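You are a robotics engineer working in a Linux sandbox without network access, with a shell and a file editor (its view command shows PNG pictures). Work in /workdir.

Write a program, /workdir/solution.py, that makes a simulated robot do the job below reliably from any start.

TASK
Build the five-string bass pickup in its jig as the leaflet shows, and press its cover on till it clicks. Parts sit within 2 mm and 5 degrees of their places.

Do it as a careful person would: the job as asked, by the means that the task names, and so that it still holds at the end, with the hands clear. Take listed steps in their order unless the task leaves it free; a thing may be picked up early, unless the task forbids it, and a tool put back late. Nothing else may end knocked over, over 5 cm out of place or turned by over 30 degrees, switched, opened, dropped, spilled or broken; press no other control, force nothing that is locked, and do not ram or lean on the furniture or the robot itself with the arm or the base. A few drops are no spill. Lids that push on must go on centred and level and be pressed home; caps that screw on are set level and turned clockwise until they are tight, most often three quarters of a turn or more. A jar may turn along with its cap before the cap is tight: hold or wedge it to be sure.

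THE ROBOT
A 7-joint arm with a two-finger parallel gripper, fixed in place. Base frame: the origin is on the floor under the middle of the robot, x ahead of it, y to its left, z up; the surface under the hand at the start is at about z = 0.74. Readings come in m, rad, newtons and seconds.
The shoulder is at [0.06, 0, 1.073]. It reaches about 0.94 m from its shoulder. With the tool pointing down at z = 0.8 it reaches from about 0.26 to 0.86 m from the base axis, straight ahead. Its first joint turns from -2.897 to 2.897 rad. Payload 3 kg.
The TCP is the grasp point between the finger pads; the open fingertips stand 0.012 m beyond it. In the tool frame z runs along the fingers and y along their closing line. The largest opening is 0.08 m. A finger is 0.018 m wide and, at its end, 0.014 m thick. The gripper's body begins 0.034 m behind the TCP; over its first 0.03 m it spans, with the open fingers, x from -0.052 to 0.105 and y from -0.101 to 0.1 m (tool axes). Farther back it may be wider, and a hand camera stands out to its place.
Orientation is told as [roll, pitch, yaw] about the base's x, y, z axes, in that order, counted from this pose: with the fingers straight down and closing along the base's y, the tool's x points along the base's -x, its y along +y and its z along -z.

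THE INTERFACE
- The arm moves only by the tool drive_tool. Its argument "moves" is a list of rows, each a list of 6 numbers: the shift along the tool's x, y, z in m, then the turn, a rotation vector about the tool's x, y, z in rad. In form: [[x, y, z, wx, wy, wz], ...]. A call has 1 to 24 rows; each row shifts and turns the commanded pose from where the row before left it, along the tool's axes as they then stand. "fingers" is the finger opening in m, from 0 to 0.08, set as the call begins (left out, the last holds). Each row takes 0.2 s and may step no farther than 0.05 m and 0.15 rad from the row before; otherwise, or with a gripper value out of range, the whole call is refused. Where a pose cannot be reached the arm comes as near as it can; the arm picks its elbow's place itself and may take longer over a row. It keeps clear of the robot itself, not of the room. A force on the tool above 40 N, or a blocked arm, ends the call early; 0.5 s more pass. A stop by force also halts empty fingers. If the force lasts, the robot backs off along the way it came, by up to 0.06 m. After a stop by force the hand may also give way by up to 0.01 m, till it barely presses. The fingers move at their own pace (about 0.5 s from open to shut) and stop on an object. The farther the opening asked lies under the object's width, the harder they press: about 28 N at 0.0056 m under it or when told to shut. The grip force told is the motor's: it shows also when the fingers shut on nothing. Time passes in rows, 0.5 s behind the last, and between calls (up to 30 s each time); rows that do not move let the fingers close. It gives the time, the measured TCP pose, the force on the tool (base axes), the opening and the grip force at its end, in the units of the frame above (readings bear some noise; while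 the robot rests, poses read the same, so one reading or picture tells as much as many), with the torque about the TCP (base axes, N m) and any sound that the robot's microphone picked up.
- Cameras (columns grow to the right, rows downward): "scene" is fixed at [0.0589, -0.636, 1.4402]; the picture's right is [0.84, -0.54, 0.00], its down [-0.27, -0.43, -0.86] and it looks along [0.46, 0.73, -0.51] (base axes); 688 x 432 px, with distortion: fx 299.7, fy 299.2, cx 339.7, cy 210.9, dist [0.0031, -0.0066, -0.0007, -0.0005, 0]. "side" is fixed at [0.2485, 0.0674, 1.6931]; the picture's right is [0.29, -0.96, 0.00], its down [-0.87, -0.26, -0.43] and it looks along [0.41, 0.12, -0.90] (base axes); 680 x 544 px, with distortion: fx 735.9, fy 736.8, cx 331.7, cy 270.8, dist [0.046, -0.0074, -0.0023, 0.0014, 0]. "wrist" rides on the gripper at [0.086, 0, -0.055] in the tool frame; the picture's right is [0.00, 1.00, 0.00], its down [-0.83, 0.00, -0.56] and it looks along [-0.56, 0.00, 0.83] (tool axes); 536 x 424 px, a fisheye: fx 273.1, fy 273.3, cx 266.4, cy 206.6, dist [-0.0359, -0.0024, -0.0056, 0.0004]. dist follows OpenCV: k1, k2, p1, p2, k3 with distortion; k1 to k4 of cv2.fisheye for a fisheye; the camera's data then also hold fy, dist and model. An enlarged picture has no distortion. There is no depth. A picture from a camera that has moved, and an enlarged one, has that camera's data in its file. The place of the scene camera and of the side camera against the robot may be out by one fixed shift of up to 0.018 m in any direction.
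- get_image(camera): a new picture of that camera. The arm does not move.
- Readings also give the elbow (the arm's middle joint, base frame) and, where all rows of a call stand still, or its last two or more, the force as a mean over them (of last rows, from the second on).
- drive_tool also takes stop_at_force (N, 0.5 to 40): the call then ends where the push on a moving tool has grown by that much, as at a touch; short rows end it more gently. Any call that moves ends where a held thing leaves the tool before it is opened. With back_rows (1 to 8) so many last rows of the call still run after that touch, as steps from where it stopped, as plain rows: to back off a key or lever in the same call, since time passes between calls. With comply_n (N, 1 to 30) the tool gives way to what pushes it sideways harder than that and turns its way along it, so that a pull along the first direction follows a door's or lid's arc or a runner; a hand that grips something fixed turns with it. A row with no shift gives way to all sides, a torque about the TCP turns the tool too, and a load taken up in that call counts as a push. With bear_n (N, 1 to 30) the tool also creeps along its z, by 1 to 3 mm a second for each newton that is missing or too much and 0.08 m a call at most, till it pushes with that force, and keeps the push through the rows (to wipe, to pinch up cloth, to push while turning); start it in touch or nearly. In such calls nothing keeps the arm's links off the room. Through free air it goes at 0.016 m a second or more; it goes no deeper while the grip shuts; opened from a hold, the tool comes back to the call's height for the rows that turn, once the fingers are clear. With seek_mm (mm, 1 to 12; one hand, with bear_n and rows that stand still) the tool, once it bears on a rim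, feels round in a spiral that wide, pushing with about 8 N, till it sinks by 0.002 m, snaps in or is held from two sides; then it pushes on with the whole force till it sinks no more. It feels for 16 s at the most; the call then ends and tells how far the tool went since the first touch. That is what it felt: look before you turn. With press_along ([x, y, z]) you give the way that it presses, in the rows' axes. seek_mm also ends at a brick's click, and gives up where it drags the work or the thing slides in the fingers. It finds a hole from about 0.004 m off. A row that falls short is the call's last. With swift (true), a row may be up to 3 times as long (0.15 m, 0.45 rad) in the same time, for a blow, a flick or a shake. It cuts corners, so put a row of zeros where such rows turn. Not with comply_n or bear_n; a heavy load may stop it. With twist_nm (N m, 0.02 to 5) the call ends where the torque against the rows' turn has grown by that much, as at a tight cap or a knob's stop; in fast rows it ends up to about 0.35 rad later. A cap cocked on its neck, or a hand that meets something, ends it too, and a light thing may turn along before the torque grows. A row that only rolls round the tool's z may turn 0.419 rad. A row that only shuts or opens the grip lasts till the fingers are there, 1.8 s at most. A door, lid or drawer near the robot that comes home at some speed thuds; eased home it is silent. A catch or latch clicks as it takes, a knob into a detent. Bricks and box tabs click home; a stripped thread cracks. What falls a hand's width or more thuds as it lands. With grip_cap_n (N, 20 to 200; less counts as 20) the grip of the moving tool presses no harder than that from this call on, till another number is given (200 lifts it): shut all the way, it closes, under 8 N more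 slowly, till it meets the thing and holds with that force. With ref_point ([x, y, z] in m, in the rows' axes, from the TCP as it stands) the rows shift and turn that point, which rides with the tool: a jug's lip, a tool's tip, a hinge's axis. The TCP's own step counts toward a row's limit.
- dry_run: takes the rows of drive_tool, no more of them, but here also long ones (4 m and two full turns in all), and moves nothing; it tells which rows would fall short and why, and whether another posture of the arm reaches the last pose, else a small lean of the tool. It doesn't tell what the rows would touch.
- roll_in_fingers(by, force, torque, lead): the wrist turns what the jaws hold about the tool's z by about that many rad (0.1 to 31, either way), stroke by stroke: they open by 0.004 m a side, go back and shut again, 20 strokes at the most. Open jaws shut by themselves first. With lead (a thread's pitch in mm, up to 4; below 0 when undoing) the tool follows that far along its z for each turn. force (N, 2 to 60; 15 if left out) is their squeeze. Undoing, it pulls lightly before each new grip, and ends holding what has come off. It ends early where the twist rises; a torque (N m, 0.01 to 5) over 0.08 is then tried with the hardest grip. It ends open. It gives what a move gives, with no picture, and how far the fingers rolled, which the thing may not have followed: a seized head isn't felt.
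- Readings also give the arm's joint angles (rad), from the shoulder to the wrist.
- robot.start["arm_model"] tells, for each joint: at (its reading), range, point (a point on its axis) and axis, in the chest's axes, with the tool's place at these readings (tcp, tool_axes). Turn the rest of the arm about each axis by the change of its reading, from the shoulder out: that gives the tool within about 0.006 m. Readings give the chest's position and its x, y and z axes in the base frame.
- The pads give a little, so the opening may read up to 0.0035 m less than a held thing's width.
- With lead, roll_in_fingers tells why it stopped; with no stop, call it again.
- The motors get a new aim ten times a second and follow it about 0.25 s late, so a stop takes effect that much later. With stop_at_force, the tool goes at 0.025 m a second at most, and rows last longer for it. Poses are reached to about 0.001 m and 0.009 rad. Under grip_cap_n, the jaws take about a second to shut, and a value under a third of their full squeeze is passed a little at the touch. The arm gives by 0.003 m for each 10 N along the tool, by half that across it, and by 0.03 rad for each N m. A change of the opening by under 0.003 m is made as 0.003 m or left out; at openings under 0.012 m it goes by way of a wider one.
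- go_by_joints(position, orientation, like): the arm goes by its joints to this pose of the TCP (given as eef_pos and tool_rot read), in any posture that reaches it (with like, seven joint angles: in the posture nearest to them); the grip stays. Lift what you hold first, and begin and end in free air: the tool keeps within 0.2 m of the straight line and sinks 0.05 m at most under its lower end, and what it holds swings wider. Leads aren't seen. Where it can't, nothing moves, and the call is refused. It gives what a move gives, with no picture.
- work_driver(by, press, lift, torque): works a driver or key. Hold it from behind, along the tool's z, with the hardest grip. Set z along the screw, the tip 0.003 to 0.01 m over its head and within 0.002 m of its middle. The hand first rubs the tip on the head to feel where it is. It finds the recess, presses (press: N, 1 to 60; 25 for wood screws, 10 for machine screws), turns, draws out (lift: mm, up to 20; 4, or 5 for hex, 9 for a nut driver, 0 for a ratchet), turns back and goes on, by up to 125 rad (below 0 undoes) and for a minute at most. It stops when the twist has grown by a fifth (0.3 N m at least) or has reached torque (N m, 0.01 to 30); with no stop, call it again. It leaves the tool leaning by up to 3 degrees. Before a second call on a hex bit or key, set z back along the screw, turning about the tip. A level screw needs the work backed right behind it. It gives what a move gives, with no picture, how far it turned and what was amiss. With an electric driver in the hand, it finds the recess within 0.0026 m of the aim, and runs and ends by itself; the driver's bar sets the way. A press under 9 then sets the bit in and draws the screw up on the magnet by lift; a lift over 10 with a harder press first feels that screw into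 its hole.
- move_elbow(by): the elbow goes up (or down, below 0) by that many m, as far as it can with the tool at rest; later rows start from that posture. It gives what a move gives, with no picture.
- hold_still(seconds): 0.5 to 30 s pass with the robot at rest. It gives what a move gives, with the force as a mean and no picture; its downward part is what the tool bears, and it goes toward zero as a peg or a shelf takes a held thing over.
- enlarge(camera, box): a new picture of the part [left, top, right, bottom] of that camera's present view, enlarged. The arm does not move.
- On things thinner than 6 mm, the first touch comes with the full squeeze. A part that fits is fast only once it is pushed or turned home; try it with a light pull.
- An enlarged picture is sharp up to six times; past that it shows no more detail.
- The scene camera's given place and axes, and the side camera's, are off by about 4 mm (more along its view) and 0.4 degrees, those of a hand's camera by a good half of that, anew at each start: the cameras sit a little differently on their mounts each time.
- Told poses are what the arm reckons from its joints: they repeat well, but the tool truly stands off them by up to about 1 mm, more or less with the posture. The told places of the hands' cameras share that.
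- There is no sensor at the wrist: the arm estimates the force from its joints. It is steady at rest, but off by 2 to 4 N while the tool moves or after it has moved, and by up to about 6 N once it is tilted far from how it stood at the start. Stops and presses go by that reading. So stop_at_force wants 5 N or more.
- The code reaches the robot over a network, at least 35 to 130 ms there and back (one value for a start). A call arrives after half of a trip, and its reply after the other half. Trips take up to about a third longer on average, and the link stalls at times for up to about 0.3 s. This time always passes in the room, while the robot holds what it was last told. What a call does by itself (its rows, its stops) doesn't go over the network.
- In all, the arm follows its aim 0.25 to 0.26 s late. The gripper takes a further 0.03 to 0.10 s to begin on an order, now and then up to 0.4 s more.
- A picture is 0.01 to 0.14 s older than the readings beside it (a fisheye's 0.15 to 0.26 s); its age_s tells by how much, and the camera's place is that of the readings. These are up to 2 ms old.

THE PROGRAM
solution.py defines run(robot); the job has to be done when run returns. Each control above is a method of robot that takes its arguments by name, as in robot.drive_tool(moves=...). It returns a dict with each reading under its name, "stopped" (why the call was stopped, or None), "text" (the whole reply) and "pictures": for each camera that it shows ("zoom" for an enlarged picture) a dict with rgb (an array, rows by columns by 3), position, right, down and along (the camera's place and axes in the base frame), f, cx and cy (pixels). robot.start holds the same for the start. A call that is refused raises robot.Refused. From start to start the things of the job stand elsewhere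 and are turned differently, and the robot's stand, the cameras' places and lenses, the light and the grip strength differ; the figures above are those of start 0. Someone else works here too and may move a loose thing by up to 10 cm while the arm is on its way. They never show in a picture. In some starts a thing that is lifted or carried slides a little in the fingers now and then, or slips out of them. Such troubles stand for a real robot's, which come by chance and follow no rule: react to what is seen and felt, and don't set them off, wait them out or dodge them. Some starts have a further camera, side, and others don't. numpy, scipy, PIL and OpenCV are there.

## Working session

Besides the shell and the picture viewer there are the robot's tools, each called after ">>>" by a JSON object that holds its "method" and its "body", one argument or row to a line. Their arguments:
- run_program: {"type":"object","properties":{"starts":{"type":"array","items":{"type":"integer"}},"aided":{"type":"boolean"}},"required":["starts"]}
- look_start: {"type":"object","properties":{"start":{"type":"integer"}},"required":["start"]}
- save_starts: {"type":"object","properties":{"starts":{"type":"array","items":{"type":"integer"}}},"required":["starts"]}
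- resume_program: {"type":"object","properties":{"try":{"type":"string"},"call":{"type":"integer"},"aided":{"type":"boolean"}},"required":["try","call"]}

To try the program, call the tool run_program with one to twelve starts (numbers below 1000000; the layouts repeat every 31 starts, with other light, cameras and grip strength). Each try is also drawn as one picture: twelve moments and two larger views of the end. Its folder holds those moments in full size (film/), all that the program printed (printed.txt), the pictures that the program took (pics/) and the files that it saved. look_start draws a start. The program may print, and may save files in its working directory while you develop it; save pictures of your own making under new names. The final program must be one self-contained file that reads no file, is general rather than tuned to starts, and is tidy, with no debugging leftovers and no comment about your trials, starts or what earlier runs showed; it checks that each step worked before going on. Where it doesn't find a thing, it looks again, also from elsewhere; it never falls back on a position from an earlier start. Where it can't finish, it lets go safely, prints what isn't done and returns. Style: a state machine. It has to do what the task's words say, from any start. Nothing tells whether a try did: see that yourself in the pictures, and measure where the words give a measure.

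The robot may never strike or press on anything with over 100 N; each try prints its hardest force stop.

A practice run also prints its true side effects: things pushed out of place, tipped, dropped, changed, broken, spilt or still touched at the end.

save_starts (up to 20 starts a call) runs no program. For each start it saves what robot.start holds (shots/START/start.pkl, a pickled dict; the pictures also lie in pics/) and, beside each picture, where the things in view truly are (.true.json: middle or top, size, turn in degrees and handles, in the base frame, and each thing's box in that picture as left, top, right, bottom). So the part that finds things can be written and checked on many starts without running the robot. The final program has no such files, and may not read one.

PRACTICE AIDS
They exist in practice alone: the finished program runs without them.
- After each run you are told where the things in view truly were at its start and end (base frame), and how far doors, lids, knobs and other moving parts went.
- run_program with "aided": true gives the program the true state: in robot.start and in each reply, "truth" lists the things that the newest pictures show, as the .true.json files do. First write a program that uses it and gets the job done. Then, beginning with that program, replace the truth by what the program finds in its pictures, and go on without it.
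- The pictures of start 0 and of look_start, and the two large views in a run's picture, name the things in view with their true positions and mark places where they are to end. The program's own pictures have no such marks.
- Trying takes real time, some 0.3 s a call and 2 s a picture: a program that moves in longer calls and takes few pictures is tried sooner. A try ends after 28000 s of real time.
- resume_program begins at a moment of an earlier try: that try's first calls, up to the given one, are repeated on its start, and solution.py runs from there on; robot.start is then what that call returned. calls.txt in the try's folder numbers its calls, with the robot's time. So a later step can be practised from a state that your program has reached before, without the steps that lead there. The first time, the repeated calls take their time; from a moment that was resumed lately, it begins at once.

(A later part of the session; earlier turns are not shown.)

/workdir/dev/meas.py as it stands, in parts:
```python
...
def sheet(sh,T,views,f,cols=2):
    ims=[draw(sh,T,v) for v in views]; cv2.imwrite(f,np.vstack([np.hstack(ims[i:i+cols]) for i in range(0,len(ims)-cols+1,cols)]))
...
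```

```bash
cd /workdir && cat src/c_arm.py src/b_shapes.py; cat dev/show.py | head -50; cat dev/mk_resume.py; cat dev/trace.py
```

```text
# ---------------------------------------------------------------- the arm

DOWN = np.diag([-1.0, 1.0, -1.0])
SHOULDER = np.array([0.06, 0.0, 1.073])
FINGERTIP = 12 * MM
MID_TWIST = np.pi / 4
GRIP = 28


class Trouble(Exception):
    """A step did not work; the text tells which."""


def tool_pose(position, yaw, lean=(0, 0, 0)):
    """The tool pointing down, turned by yaw and then leant about a level axis."""
    return pose(position, (turn(lean) @ turn(Z * yaw))[:3, :3] @ DOWN)


def to_polar(T):
    """Radius, azimuth, height, wrist twist and lean: values that blend without passing a joint limit."""
    x, y, _ = T[:3, 3] - SHOULDER
    azimuth = np.arctan2(y, x)
    axes = turn(-Z * azimuth)[:3, :3] @ T[:3, :3] @ DOWN
    lean = unit(np.cross(Z, axes[:, 2])) * np.arccos(np.clip(axes[2, 2], -1, 1))
    twist = wrap(yaw_of(turn(-lean)[:3, :3] @ axes) - MID_TWIST) + MID_TWIST
    return np.array([np.hypot(x, y), azimuth, T[2, 3], twist, lean[0], lean[1]])


def from_polar(values):
    radius, azimuth, height, twist, lean_x, lean_y = values
    local = tool_pose((radius, 0, height), twist, (lean_x, lean_y, 0))
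    return shift(*SHOULDER[:2]) @ turn(Z * azimuth) @ local


def spare_reach(T):
    """How much farther the arm could stretch at this pose; below 0 it is out of reach."""
    x, y, z = apply(inverse(T), SHOULDER) + [0, 0, 0.207]
    return 0.7194 - np.hypot(np.hypot(x, y) - 0.088, z)


def in_range(T, spare=10 * MM):
    radius, _, _, twist, _, _ = to_polar(T)
    return spare < spare_reach(T) < 0.46 and radius > 0.27 and abs(twist - MID_TWIST) < 2.6


def line(start, goal, step, angle_step=0.13):
    """Poses from start to goal along a straight line."""
    way = difference(start, goal)
    count = int(max(1, np.ceil(norm(way[:3]) / step - 1e-6), np.ceil(norm(way[3:]) / angle_step)))
    return [nudged(start, way * (i + 1) / count) for i in range(count)]


def arc(start, goal, step):
    """Poses from start to goal on a way round the robot."""
    a, b = to_polar(start), to_polar(goal)
    for count in itertools.count(1):
        poses = [from_polar(a + (b - a) * i / count) for i in range(count + 1)]
        rows = np.array([difference(p, q) for p, q in zip(poses, poses[1:])])
        if norm(rows[:, :3]).max() <= step and norm(rows[:, 3:]).max() <= 0.14:
            return poses[1:]


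class Arm:
    """Drives the tool and keeps the newest readings."""

    def __init__(self, robot):
        self.robot = robot
        self.clicks = 0
        self.read(robot.start)

    def read(self, reply):
        self.reply = reply
        self.pose = pose(reply["eef_pos"], Rotation.from_euler("xyz", reply["tool_rot"]).as_matrix() @ DOWN)
        self.opening = reply["gripper_width"]
        self.clicks += any(sound in str(reply.get("heard")) for sound in ("snap", "click"))

    def follow(self, poses, rest=0, **options):
        """Drives through the poses. Tells whether a touch that was asked for ended the move."""
        poses = [self.pose, *poses]
        poses = [self.pose] + [T for a, b in zip(poses, poses[1:]) for T in line(a, b, 48 * MM, 0.145)]
        poses += [poses[-1]] * rest
        rows = [difference(a, b).tolist() for a, b in zip(poses, poses[1:])]
        for i in range(0, len(rows), 24):
            self.read(self.robot.drive_tool(moves=rows[i:i + 24], **options))
            reason = self.reply["stopped"]
            if reason and "as much as was asked" in reason:
                return True
            if reason:
                raise Trouble(reason)
            if any(key.startswith("out of reach") for key in self.reply):
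                raise Trouble("the arm fell short of its way")
        return False

    def travel(self, goal, rest=3, **options):
        self.follow(arc(self.pose, goal, 45 * MM), rest, **options)

    def slide(self, goal, step=10 * MM, rest=2, **options):
        return self.follow(line(self.pose, goal, step), rest, **options)

    def feel(self, goal, force=6):
        """Moves slowly toward the goal and tells whether something stopped it on the way."""
        return self.slide(goal, 1 * MM, stop_at_force=force) or norm((goal - self.pose)[:3, 3]) > 3 * MM

    def rub(self, path, step, force):
        """Bears down on what the fingertips touch and drives them through the level shifts of the path."""
        stops = [shift(*offset) @ self.pose for offset in [(0, 0), *path]]
        steps = [T for a, b in zip(stops, stops[1:]) for T in line(a, b, step)]
        self.follow(stops[:1] * 3 + steps, rest=1, bear_n=force, press_along=(-self.pose[2, :3]).tolist())

    def settle(self, goal, tolerance=0.8 * MM):
        for _ in range(3):
            miss = difference(self.pose, goal)
            if norm(miss[:3]) < tolerance and norm(miss[3:]) < 0.012:
                break
            self.slide(goal)

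    def rise(self, height, step=10 * MM):
        self.slide(shift(z=height) @ self.pose, step)

    def fingers(self, opening):
        """Sets the opening. A jolt at the first touch may stop the order, which is then given again."""
        for _ in range(3):
            self.read(self.robot.drive_tool(moves=[[0] * 6] * 3, fingers=float(min(opening, 0.08)), grip_cap_n=GRIP))
            if not self.reply["stopped"]:
                break


# ---------------------------------------------------------------- the things of the job
# Each has its origin in the middle of its underside and its length along x.

QUADRANTS = list(itertools.product((1, -1), repeat=2))
ROWS = (11.6, -11.6)
HOLES = (-35.0, -17.5, 0.0, 17.5, 35.0)
PIN_X = 45.6


def bevelled(length, width, z0, z1, radius, bevel):
    levels = ((z0, bevel), (z0 + bevel, 0), (z1 - bevel, 0), (z1, bevel))
    return Solid(*[rectangle(b - length / 2, length / 2 - b, b - width / 2, width / 2 - b, z, radius - b)
                   for z, b in levels])


def jig_shape():
    solids = [bevelled(149.6, 94.6, 0, 14, 2.5, 1.1), bevelled(92, 34, 13, 21.8, 1.2, 0.5)]
    levels = ((14, 0), (27, 0), (28.8, 1.1))
    for a, b in QUADRANTS:
        solids.append(Solid(*[rectangle(a * (53 + c), a * 57, b * 14, b * 30, z) for z, c in levels]))
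        solids.append(Solid(*[rectangle(a * 39, a * 53, b * (26 + c), b * 30, z) for z, c in levels]))
    return Shape(solids, [rim(a * 67.1, b * 39.1, 14.6, 4) for a, b in QUADRANTS])


def plate_shape():
    solids = [slab(105, 50.8, 0, 2, 3)]
    for a, y in itertools.product((1, -1), ROWS):
        solids += [slab(3, 19, 2, 6.4, x=a * 41, y=y),
                   slab(14, 3, 2, 6.4, x=a * 32.5, y=y + 8), slab(14, 3, 2, 6.4, x=a * 32.5, y=y - 8),
                   lathe(a * PIN_X, y, (2, 3), (8, 3)),
                   lathe(a * PIN_X, y, (8, 1.6), (14.3, 1.6), (16, 0.7))]
    return Shape(solids)


def coil_shape():
    solids = [slab(100, 22, 0, 0.8, 7.5), slab(98, 20, 0.8, 11.2, 6.5), slab(100, 22, 11.2, 12, 7.5)]
    holes = [(x, 5.0) for x in HOLES] + [(x, 2.0) for x in (-PIN_X, PIN_X)]
    return Shape(solids, [rim(x, 0, z, r, facing) for x, r in holes for z, facing in ((0, -1), (12, 1))])


@lru_cache(maxsize=None)
def hand_shape(opening):
    """The gripper in the tool frame, for an opening in m."""
    def finger(side, *levels):
        return Solid(*[rectangle(-w, w, side * (gap + inner), side * (gap + outer), z)
                       for z, w, inner, outer in levels])

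    gap = opening / MM / 2
    solids = [slab(40, 204, -110, -34)]
    for side in (1, -1):
        solids += [finger(side, (-6, 9, 0, 14.8), (9, 9, 0, 14.8), (12, 6.5, 0, 14.8)),
                   finger(side, (-23, 10, 17, 25), (-6, 9, 8, 15.5)),
                   finger(side, (-34, 10.5, 10.5, 25), (-22, 10, 10.5, 25))]
    return Shape(solids)


@lru_cache(maxsize=None)
def hand_points(opening):
    """Points all over the hand, with its camera and wrist, for telling how near it comes to things."""
    body = Solid(rectangle(-32, 32, -102, 102, -110), rectangle(-32, 32, -102, 102, -48),
                 rectangle(-22, 22, -101, 101, -34))
    bulk = Shape([body, slab(32, 60, -80, -34, x=-36), slab(76, 36, -80, -38, x=68),
                  lathe(0, 0, (-300, 55), (-110, 55), corners=8)], spacing=7)
    tips = [(x, side * (opening / MM / 2 + y), 12) for x in (-3, 0, 3) for y in (3, 6, 9, 12) for side in (1, -1)]
    return np.vstack([bulk.points, Shape(hand_shape(opening).solids[1:], spacing=2.5).points, np.array(tips) * MM])


SHAPES = {
    "jig": jig_shape(),
    "plate": plate_shape(),
    "magnet": Shape([slab(78, 12, 0, 6)], spacing=1.0),
    "coil": coil_shape(),
    "pole": Shape([lathe(0, 0, (0, 4.05), (0.7, 4.75), (16.3, 4.75), (17, 4.05), corners=48)], spacing=0.5),
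    "cover": Shape([slab(104.8, 51, 0, 21, 2.8)], [rim(x, y, 21, 5.33) for x in HOLES for y in ROWS]),
    "tray": Shape([slab(240, 90, 0, 6)] + [slab(247, 8, 6, 15, y=y) for y in (28, -28)], spacing=3),
    "leaflet": Shape([slab(420, 297, -1, 0, y=148.5)], spacing=5),
    "holder": Shape([slab(150, 70, 0, 12.6)],
                    [rim(x, y, 12.6, 5.4) for x in range(-60, 61, 30) for y in (20, -20)], spacing=2),
}

# The height of each part's sides (mm), and its seats on the jig in the leaflet's order.
SIDES = {"plate": 2, "magnet": 6, "coil": 12, "pole": 17, "cover": 21}
SEATS = {
    "plate": [shift(z=22 * MM)],
    "magnet": [shift(0, y * MM, 24 * MM) for y in ROWS],
    "coil": [shift(0, y * MM, 30 * MM) for y in ROWS],
    "pole": [shift(x * MM, y * MM, 30 * MM) for y in ROWS for x in HOLES],
    "cover": [shift(z=23.4 * MM)],
}
"""python dev/show.py rundir n [n...] -> v/a.png"""
exec(open('lib.py').read()); exec(open('dev/tools.py').read())
import sys
def load(d,n):
    f=open(f'{d}/v{int(n):03d}.pkl','rb'); p,op,told,mount=_pk.load(f); p['rgb']=cv2.imdecode(p['rgb'],1)
    class E: pass
    e=E(); e.told_mount=told; e.mount=mount; v=View(p,e,op); fits=[]
    while True:
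        try: fits.append(_pk.load(f))
        except EOFError: break
    return v,fits
if __name__=='__main__':
    ims=[]
    for n in sys.argv[2:]:
        plain=n.endswith('p'); v,fits=load(sys.argv[1],n.rstrip('p'))
        if fits: v.tool=fits[-1][3]
        im=draw(v,[] if plain else [(SHAPES[k],T) for k,g,T,_,_ in fits],scale=1.0 if len(sys.argv)>4 else 1.4)
        cv2.putText(im,n,(5,20),0,0.7,(255,255,255),2); ims.append(im)
    H=max(i.shape[0] for i in ims); W=max(i.shape[1] for i in ims); c=min(len(ims),2 if len(ims)<5 else 3)
    out=np.zeros((H*-(-len(ims)//c),W*c,3),np.uint8)
    for k,i in enumerate(ims): out[k//c*H:k//c*H+i.shape[0],k%c*W:k%c*W+i.shape[1]]=i
    cv2.imwrite('v/a.png',out)
"""python dev/mk_resume.py rundir "built expr" experiment.py -> solution.py"""
import sys,pickle,subprocess,numpy as np
cal=pickle.load(open(sys.argv[1]+'/cal.pkl','rb'))
txt=f'''
_CAL_JIG=np.array({cal['jig'].tolist()}); _CAL_MOUNT=np.array({cal['mount'].tolist()})
_BUILT={sys.argv[2]}
def resumed(robot):
    robot.start.setdefault('pictures',{{}}); robot.start['pictures']=robot.get_image(camera='wrist')['pictures']
    job=Job(robot); job.eye.mount=_CAL_MOUNT; job.bench=Bench(_CAL_JIG)
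    for k,n in _BUILT.items():
        for i in range(n): job.bench.build(k,i)
    return job
def carry_on(job,state,steps=60,until=None):
    for step in range(steps):
        try: state=getattr(job,state.name.lower())()
        except (Trouble,job.arm.robot.Refused) as trouble:
            job.setbacks.append(str(trouble)); state=State.END if state is State.FINISH else State.RECOVER
        if state is State.END or (until and until(job,state)): break
    return state
'''
open('v/_resume.py','w').write(txt)
subprocess.run(['python','build.py','dev/tools.py','dev/trace.py','v/_resume.py',sys.argv[3]],check=True)
import time as _t, traceback as _tb, sys as _sys
_LOGF=open('log.txt','w',buffering=1)
def L(*a): print(*a,file=_LOGF)
_JOB=[None]; _CALLS=[0]
def _wrap_state(name):
    f=getattr(Job,name)
    def g(self):
        _JOB[0]=self; t0=_t.process_time()
        L(f'== {name} call{_CALLS[0]} t{self.arm.reply["clock"]:.0f}', (self.plan.part.kind if self.plan else ''))
        try: r=f(self)
        except Trouble as e:
            L('   TROUBLE',e); print(f'T[{name} c{_CALLS[0]}] {str(e)[:70]}'); raise
        except Exception as e:
            L(_tb.format_exc()); print('EXC',name,repr(e)[:200]); _dump(); raise
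        b=self.bench
        if name=='locate': L('   jig',pstr(b.jig),'mount',dstr(self.eye.told_mount,self.eye.mount))
        if name=='survey':
            for t in b.stands+b.leaflet+b.loose: L('   ',t.kind,t.middle*1e3,f'{t.agreement:.2f}',t.on_table,'toppled' if is_toppled(t) else '')
        if name=='choose' and self.plan and r is not State.FINISH:
            p=self.plan; L('   ',p.state.name,p.then,p.part.kind,p.part.middle*1e3,f'{_t.process_time()-t0:.1f}s')
            if p.state is State.PICK: L('    held',pstr(p.way.held@pose(axes=DOWN)),'open',round(p.way.opening*1e3))
        if name in('drag','tip','set_down','press'): print(f'{name}({self.plan.part.kind})',end=' ')
        if name=='finish': _dump(); print(f'calls {_CALLS[0]} clock {self.arm.reply["clock"]:.0f} clicks {self.arm.clicks}')
        return r
    setattr(Job,name,g)
for _s in State:
    if _s is not State.END: _wrap_state(_s.name.lower())
def _dump():
    j=_JOB[0]
    if j and j.bench: _pk.dump(dict(jig=j.bench.jig,told=j.eye.told_mount,mount=j.eye.mount),open('cal.pkl','wb'))
_vinit2=View.__init__
def _vi2(self,picture,eye,opening):
    _vinit2(self,picture,eye,opening); _LOG[-1]=None; _CALLS[0]+=1
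    p=dict(picture); p['rgb']=cv2.imencode('.jpg',picture['rgb'],[cv2.IMWRITE_JPEG_QUALITY,97])[1]
    _pk.dump((p,opening,eye.told_mount,eye.mount),open(f'v{self.n:03d}.pkl','wb'))
View.__init__=_vi2
_read=Arm.read
def _rd(self,reply):
    _read(self,reply); _CALLS[0]+=1
    extra={k:v for k,v in reply.items() if k not in ('pictures','text','stopped','eef_pos','tool_rot','wrist_force','ft_torque','gripper_width','finger_force','clock') and 'joint' not in k and 'chest' not in k and 'elbow' not in k and k not in('arm_model','mean force','stops so far') and not (k.startswith('stopped in') and 'as was asked' in str(v))}
    if extra or 'click' in reply.get('text','') or 'thud' in reply.get('text',''): L('      EXTRA',str(extra)[:200],reply['wrist_force'],self.pose[:3,3]*1e3)
Arm.read=_rd
_feel=Arm.feel
def _fl(self,goal,force=6):
    r=_feel(self,goal,force); L('      feel',force,r,'left',(goal-self.pose)[:3,3]*1e3,'F',np.array(self.reply['wrist_force'])); return r
Arm.feel=_fl
_fing=Arm.fingers
def _fg(self,opening):
    _fing(self,opening); L(f'      fingers {opening*1e3:.1f} -> {self.opening*1e3:.1f} z {self.pose[2,3]*1e3:.1f} grip {self.reply["finger_force"]}')
Arm.fingers=_fg
_bf=best_fit
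def best_fit(kind,guess,views,spread,doubt,blockers,steps=((0,)*6,),enough=0.7):
    T,q=_bf(kind,guess,views,spread,doubt,blockers,steps,enough)
    L(f'      fit {kind} v{[v.n for v in views]} {dstr(guess,T)} {q:.2f}')
    for v in views[-1:]: _pk.dump((kind,guess,T,v.tool,[(k,B) for sh,B in blockers for k in SHAPES if SHAPES[k] is sh]),open(f'v{v.n:03d}.pkl','ab'))
    return T,q
_sa=seen_again
def seen_again(part,guess,views,bench):
    t=_sa(part,guess,views,bench); view=views[-1]; L(f'      seen {part.kind} v{view.n} {(t.middle-part.middle)*1e3} {t.agreement:.2f} {t.on_table} tilt {np.degrees(np.arccos(min(1,t.T[2,2]))):.1f}')
    _pk.dump((part.kind,part.T,t.T,view.tool,[]),open(f'v{view.n:03d}.pkl','ab')); return t
_centre=Job.centre
def _ce(self,target):
    c=_CALLS[0]; _centre(self,target); L(f'      centred in {_CALLS[0]-c}:',dstr(target,self.arm.pose@self.held)); self._target=target
Job.centre=_ce
_lg=Job.let_go
def _lg2(self):
    if self.held is not None and hasattr(self,'_target'): L('      let go at',dstr(shift(z=-(HANDLING[self.plan.part.kind].entry+3)*MM)@self._target,self.arm.pose@self.held))
    _lg(self)
Job.let_go=_lg2
MOST_SETBACKS=7
MOST_STEPS=190
_sn=Bench.search_near
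def _sn2(self,part,views):
    t=_sn(self,part,views); L('      search_near',t and ((t.middle-part.middle)*1e3,round(t.agreement,2),t.on_table)); print(f'near({part.kind},{bool(t)})',end=' '); return t
Bench.search_near=_sn2
```

```bash
cd /workdir && cat > dev/sheet.py <<'EOF'
"""python dev/sheet.py rundir n n n -> v/a.png (zoom pics by call number)"""
import sys,cv2,numpy as np
d=sys.argv[1]; ims=[]
for n in sys.argv[2:]:
    im=cv2.imread(f'{d}/pics/{int(n):03d}_zoom.png'); s=420/max(im.shape[:2]); im=cv2.resize(im,None,fx=s,fy=s,interpolation=cv2.INTER_AREA)
    im=np.clip(255*(im/255.)**0.75,0,255).astype(np.uint8)
    cv2.putText(im,n,(5,20),0,0.7,(0,255,255),2); ims.append(im)
H=max(i.shape[0] for i in ims); W=max(i.shape[1] for i in ims); c=min(len(ims),3)
out=np.zeros((H*-(-len(ims)//c),W*c,3),np.uint8)
for k,i in enumerate(ims): out[k//c*H:k//c*H+i.shape[0],k%c*W:k%c*W+i.shape[1]]=i
cv2.imwrite('v/a.png',out)
EOF
python dev/sheet.py runs/046_start306 417 424 426 436 440 457 581 590 595; sed -n 405,442p runs/046_start306/calls.txt | tr '\n' ';'
```

```text
405 707.9 s drive_tool;406 709.4 s drive_tool;407 710.8 s drive_tool;408 712.2 s drive_tool;409 712.3 s enlarge;410 713.8 s drive_tool;411 713.9 s enlarge;412 715.4 s drive_tool;413 719.4 s drive_tool;414 720.7 s drive_tool;415 722.1 s drive_tool;416 723.9 s drive_tool;417 725.6 s drive_tool;418 728.0 s drive_tool;419 729.4 s drive_tool;420 729.5 s enlarge;421 731.2 s drive_tool;422 733.6 s drive_tool;423 735.3 s drive_tool;424 735.4 s enlarge;425 736.6 s drive_tool;426 741.6 s drive_tool;427 743.4 s drive_tool;428 744.8 s drive_tool;429 746.2 s drive_tool;430 747.9 s drive_tool;431 749.2 s drive_tool;432 749.4 s enlarge;433 750.9 s drive_tool;434 751.0 s enlarge;435 752.5 s drive_tool;436 756.9 s drive_tool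;437 758.1 s drive_tool;438 759.5 s drive_tool;439 761.3 s drive_tool;440 763.2 s drive_tool;441 766.8 s drive_tool;442 768.2 s drive_tool;
```

View /workdir/v/a.png

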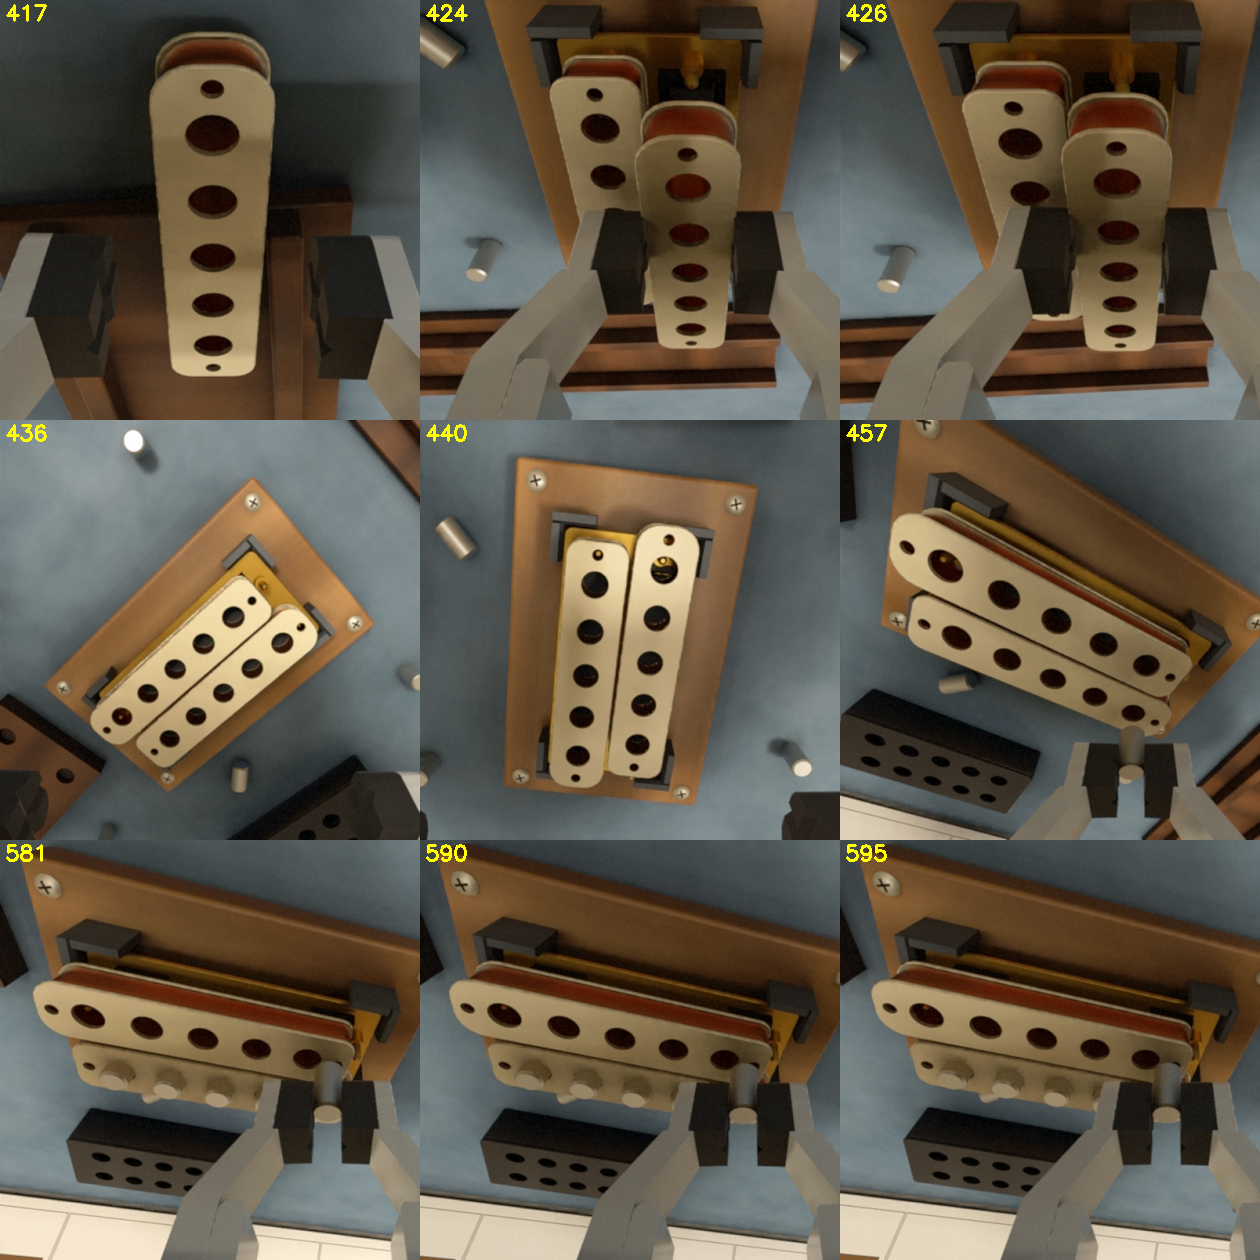

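```bash
cd /workdir && cat dev/t_rep.py dev/tools.py; cat src/d_eye.py; cat src/e_search.py | sed -n 90,153p
```

```text
exec(open('dev/t_pics.py').read().split("if __name__")[0])
def setup(d):
    import pickle
    fs=pics_of(d); w=json.load(open(d+'/pics/000_wrist.json'))
    e=E(); e.told_mount=pose([0.086,0,-0.055],np.array([[0,1,0],[-0.8267,0,-0.5626],[-0.5626,0,0.8267]]).T); e.mount=e.told_mount
    foc=[json.load(open(f))['f'] for f in fs]
    i=0
    while abs(foc[i+1]-foc[0])<1: i+=1
    rough=jig_in(View(pic(fs[i]),e,0.08))
    j=i+1
    while not abs(foc[j]-foc[j+1])<0.2: j+=1
    jig=calibrate(e,rough,[View(pic(f),e,0.08) for f in fs[i+1:j]])
    sf=foc[j]; groups=[]; cur=[]
    for f,x in zip(fs,foc):
        if abs(x-sf)<0.2: cur.append(f)
        else:
            if len(cur)>5: groups.append(cur)
            cur=[]
    if len(cur)>5: groups.append(cur)
    return e,jig,groups
if __name__=='__main__':
    d=sys.argv[1]; e,jig,groups=setup(d); print(pstr(jig),len(groups),[(os.path.basename(g[0]),len(g)) for g in groups])
    for k in sys.argv[2:]:
        g=groups[int(k)]; views=[View(pic(f),e,0.08) for f in g]
        b=Bench(jig)
        if int(k)<0:
            for kind,n in dict(plate=1,magnet=2,coil=2,pole=9).items():
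                for i in range(n): b.build(kind,i)
        b.take_stock(views,0.4,0.3)
        print('survey',k)
        for t in b.stands+b.leaflet+b.loose: print('   ',t.kind,t.middle*1e3,f'{t.agreement:.2f}',t.on_table,'toppled' if is_toppled(t) else '')
import pickle as _pk
np.set_printoptions(precision=2,suppress=True,linewidth=200)
def draw(view, items, scale=1.5, gamma=0.6, blockers=()):
    im=cv2.resize((255*(view.rgb[...,::-1]/255)**gamma).astype(np.uint8),None,fx=scale,fy=scale,interpolation=cv2.INTER_CUBIC)
    cols=[(0,255,0),(0,0,255),(255,0,255),(0,255,255),(255,255,0),(255,128,0)]
    for k,(sh,T) in enumerate(items):
        i=sh.visible(apply(inverse(T),view.camera[:3,3])); P=apply(T,sh.points[i])
        if sh is not view.hand: P=P[~view.hidden(P,[it for j,it in enumerate(items) if j!=k and it[0] is not view.hand])]
        for u in view.project(P):
            x,y=((u+0.5)*scale-0.5).round().astype(int)
            if 0<=x<im.shape[1] and 0<=y<im.shape[0]: im[y,x]=cols[k%6]
    return im
def pstr(T):
    return f"{T[:3,3]*1e3} rot {Rotation.from_matrix(T[:3,:3]).as_euler('xyz',degrees=True)}"
def dstr(A,B):
    d=difference(A,B); return f"{d[:3]*1e3} {np.degrees(d[3:])}"
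_LOG=[]
_vinit=View.__init__
def _vi(self,picture,eye,opening):
    _vinit(self,picture,eye,opening); self.picture=picture; self.opening=opening; self.n=len(_LOG); _LOG.append(self)
View.__init__=_vi
def save_views(extra=None):
    if _LOG:
        e=_LOG[0].eye
        _pk.dump(dict(told=e.told_mount,mount=e.mount,views=[(v.picture,v.opening) for v in _LOG],extra=extra),open('views.pkl','wb'))
def load_views(d):
    D=_pk.load(open(d+'/views.pkl','rb'))
    class E: pass
    e=E(); e.told_mount=D['told']; e.mount=D['mount']; _LOG.clear()
    return e,[View(p,e,o) for p,o in D['views']],D['extra']


# ---------------------------------------------------------------- the hand camera

def camera_pose(picture):
    u, _, v = np.linalg.svd(np.array([picture["right"], picture["down"], picture["along"]]).T)
    return pose(picture["position"], u @ v)


class View:
    """An enlarged (undistorted) picture of the hand camera."""

    def __init__(self, picture, eye, opening):
        self.eye, self.rgb = eye, picture["rgb"]
        self.focal, self.centre = picture["f"], np.array([picture["cx"], picture["cy"]])
        self.size = np.array(self.rgb.shape[1::-1])
        self.tool = camera_pose(picture) @ inverse(eye.told_mount)
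        self.hand = hand_shape(round(opening, 4))
        self.tones = cv2.GaussianBlur(np.log(self.rgb.astype(np.float32) + 15), (0, 0), 0.9)

    @property
    def camera(self):
        return self.tool @ self.eye.mount

    def project(self, points):
        local = apply(inverse(self.camera), points)
        return local[..., :2] / np.maximum(local[..., 2:], 1e-3) * self.focal + self.centre

    def inside(self, pixels, margin=0):
        return ((pixels >= margin) & (pixels <= self.size - 1 - margin)).all(axis=-1)

    def hidden(self, points, blockers=()):
        """Which points lie behind the hand or behind one of the (shape, pose) blockers."""
        hidden = np.zeros(len(points), bool)
        for shape, T in [(self.hand, self.tool), *blockers]:
            to_shape = inverse(T)
            hidden |= shape.hides(apply(to_shape, self.camera[:3, 3]), apply(to_shape, points))
        return hidden

    def clear_mask(self, blockers=()):
        """1 where the picture is free of the fingers and of the blockers."""
        mask = np.ones(self.rgb.shape[:2], np.float32)
        bodies = [apply(self.tool, solid.corners) for solid in self.hand.solids[1:]]
        for points in bodies + [apply(T, shape.points) for shape, T in blockers]:
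            points = points[apply(inverse(self.camera), points)[:, 2] > 0.02]
            if len(points):
                cv2.fillConvexPoly(mask, cv2.convexHull(self.project(points).round().astype(np.int32)), 0)
        return cv2.erode(mask, np.ones((9, 9)), borderValue=0)


class Eye:
    """Takes views, and knows how the camera truly sits on the hand."""

    def __init__(self, arm):
        self.arm = arm
        self.lens = arm.reply["pictures"]["wrist"]
        self.told_mount = inverse(arm.pose) @ camera_pose(self.lens)
        self.mount = self.told_mount

    def fisheye_pixels(self, points):
        lens = self.lens
        local = apply(inverse(self.arm.pose @ self.mount), points)
        angle = np.arctan2(norm(local[:, :2]), local[:, 2])
        radius = angle * np.polyval([*lens["dist"][::-1], 1], angle ** 2)
        return unit(local[:, :2]) * radius[:, None] * [lens["f"], lens["fy"]] + [lens["cx"], lens["cy"]]

    def look(self, points, margin=6):
        """An enlarged view that shows the points."""
        pixels = self.fisheye_pixels(points)
        limit = np.array(self.lens["rgb"].shape[1::-1]) - 1
        middle = np.clip((pixels.min(axis=0) + pixels.max(axis=0)) / 2, 0, limit)
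        half = np.maximum(np.ptp(pixels, axis=0) / 2 + margin, 40)
        return self.enlarge(np.r_[np.maximum(middle - half, 0), np.minimum(middle + half, limit)])

    def enlarge(self, box):
        reply = self.arm.robot.enlarge(camera="wrist", box=[int(round(v)) for v in box])
        return View(reply["pictures"]["zoom"], self, self.arm.opening)

    def stand_off(self, point, distance, yaw, lean=(0, 0, 0)):
        """The tool pose from which the camera looks straight at the point."""
        axes = tool_pose((0, 0, 0), yaw, lean)
        return shift(*(point - apply(axes @ self.mount, Z * distance))) @ axes


# ---------------------------------------------------------------- fitting shapes to views

Match = namedtuple("Match", "points pixels normals weights expected")


def match_edges(shape, T, view, reach, blockers=()):
    """Looks across each visible edge of the shape for the nearest edge in the picture."""
    index = shape.visible(apply(inverse(T), view.camera[:3, 3]))
    points = apply(T, shape.points[index])
    pixels = view.project(points)
    shown = view.inside(pixels, reach + 3) & ~view.hidden(points, blockers)
    index, pixels = index[shown], pixels[shown]
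    if not len(index):
        return Match(np.zeros((0, 3)), pixels, pixels, np.zeros(0), 0.0)
    along = unit(view.project(apply(T, shape.points[index] + 0.1 * MM * shape.tangents[index])) - pixels)
    across = along[:, ::-1] * [1, -1]
    steps = np.arange(-np.ceil(reach) - 1, np.ceil(reach) + 1.1, 0.5)
    profile = 0
    for offset in (-1.5, 0, 1.5):
        probes = ((pixels + offset * along)[:, None] + steps[:, None] * across[:, None]).astype(np.float32)
        profile = profile + cv2.remap(view.tones, probes[..., 0], probes[..., 1], cv2.INTER_CUBIC) / 3
    slope = norm(profile[:, 2:] - profile[:, :-2])
    before, here, after, steps = slope[:, :-2], slope[:, 1:-1], slope[:, 2:], steps[2:-2]
    merit = np.where((here > before) & (here >= after), np.minimum(here, 0.15), 0)
    merit = merit * np.exp(-0.5 * (steps / (0.6 * reach)) ** 2)
    best = np.arange(len(index)), merit.argmax(axis=1)
    bend = np.minimum(before[best] - 2 * here[best] + after[best], -1e-9)
    offsets = steps[best[1]] + 0.25 * (before[best] - after[best]) / bend
    weights = np.clip((here[best] - 0.035) / 0.1, 0, 1) * (merit[best] > 0) * shape.weights[index]
    found = weights > 0
    return Match(shape.points[index][found], (pixels + offsets[:, None] * across)[found],
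                 across[found], weights[found], shape.weights[index].sum())


def edge_equations(match, T, view, reach):
    """Normal equations for a step of T, and how much of the edges agree with the picture."""
    in_camera = inverse(view.camera) @ T
    local = apply(in_camera, match.points)
    ray = local[:, :2] / local[:, 2:]
    misses = ((ray * view.focal + view.centre - match.pixels) * match.normals).sum(axis=1)
    pull = np.c_[match.normals, -(match.normals * ray).sum(axis=1)] * view.focal / local[:, 2:]
    pull = pull @ in_camera[:3, :3]
    J = np.c_[pull, np.cross(match.points, pull)]
    weights = match.weights / (1 + (misses / (0.3 * reach)) ** 2) / 4
    agreement = (match.weights * np.exp(-0.5 * misses ** 2)).sum()
    return J.T @ (J * weights[:, None]), J.T @ (weights * misses), agreement


def fit(shape, guess, views, spread, reaches=(8, 5, 3, 2), blockers=(), start=None):
    """The pose near the guess (spread: its doubt along its own six axes) that suits the views best.

    Also gives the share of the visible edges that the pictures bear out."""
    prior = np.diag(np.asarray(spread, float) ** -2)
    T = guess if start is None else start
    for reach in reaches:
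        matches = [match_edges(shape, T, view, reach, blockers) for view in views]
        for _ in range(3):
            H, g, agreement = map(sum, zip(*[edge_equations(m, T, v, reach) for m, v in zip(matches, views)]))
            T = nudged(T, -np.linalg.solve(H + prior, g + prior @ difference(guess, T)))
    return T, agreement / max(sum(m.expected for m in matches), 10)
    return (directions[..., 0] - 1j * directions[..., 1]) ** 2


def outline_of(shape, attitude, count=64):
    """Points and directions of the edges that a shape in this attitude shows from above."""
    up = attitude[2, :3]
    index = shape.visible(shape.middle + up * 100)
    index = index[np.abs(shape.tangents[index] @ up) < 0.7]
    marks = np.cumsum(shape.weights[index])
    index = index[np.searchsorted(marks, (np.arange(count) + 0.5) / count * marks[-1])]
    return shape.points[index], shape.tangents[index]


def resting(shape, lift=0, pitch=0, roll=0):
    """A pose with the shape's middle over the origin and its lowest point at lift (mm and degrees)."""
    T = turn(Y * np.radians(pitch)) @ turn(X * np.radians(roll)) @ shift(*-shape.middle)
    return shift(z=lift * MM - apply(T, shape.corners)[:, 2].min()) @ T


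def upper_side(shape, T, step=2 * MM):
    corners = apply(T, shape.corners)
    places = grid(corners.min(axis=0) + step / 2, corners.max(axis=0), step)
    heights = shape.top(shift(z=1) @ T, places)
    return np.c_[places, heights - 1][heights > 0]


def scan(relief, shape, attitudes, places, yaws, apart, suits=None):
    """Yields the best poses, some way apart, among all places, yaws and attitudes.

    They are judged by the edges round them and, if given, by a volume that tells where the colour suits."""
    best = np.zeros(len(places))
    poses = np.zeros((len(places), 4, 4))
    for attitude in attitudes:
        points, tangents = outline_of(shape, attitude)
        face = upper_side(shape, attitude)
        face = np.random.default_rng(0).permutation(face)[:24]
        for yaw in yaws:
            T = turn(Z * yaw) @ attitude
            directions = unturn(tangents @ T[:3, :3].T).astype(np.complex64)
            scores = (relief.gather(relief.edges, apply(T, points), places) @ directions).real / len(points)
            if suits is not None:
                scores *= np.minimum(1.4 * relief.gather(suits, apply(turn(Z * yaw), face), places).mean(axis=1), 1)
            better = scores > best
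            best[better], poses[better] = scores[better], T
    poses[:, :3, 3] += places
    while best.max(initial=0) > 0.2:
        chosen = best.argmax()
        best[norm(places - places[chosen]) < apart] = 0
        yield poses[chosen]


def climb(relief, shape, T, spread):
    """Improves a pose by random trials that close in on the best."""
    outline, dice = outline_of(shape, T), np.random.default_rng(0)
    corners = shape.solids[0].corners
    for scale in (1.0, 1.0, 0.7, 0.7, 0.5, 0.35, 0.25):
        steps = np.vstack([np.zeros(6), dice.normal(size=(400, 6)) * spread * scale])
        axes = T[:3, :3] @ Rotation.from_rotvec(steps[:, 3:]).as_matrix()
        positions = apply(T, shape.middle + steps[:, :3]) - axes @ shape.middle
        sunk = relief.table - positions[:, 2] - (axes[:, 2] @ corners.T).min(axis=1)
        positions[:, 2] += np.maximum(sunk, 0)
        best = relief.score(outline, positions, axes).argmax()
        T = pose(positions[best], axes[best])
    return T
```

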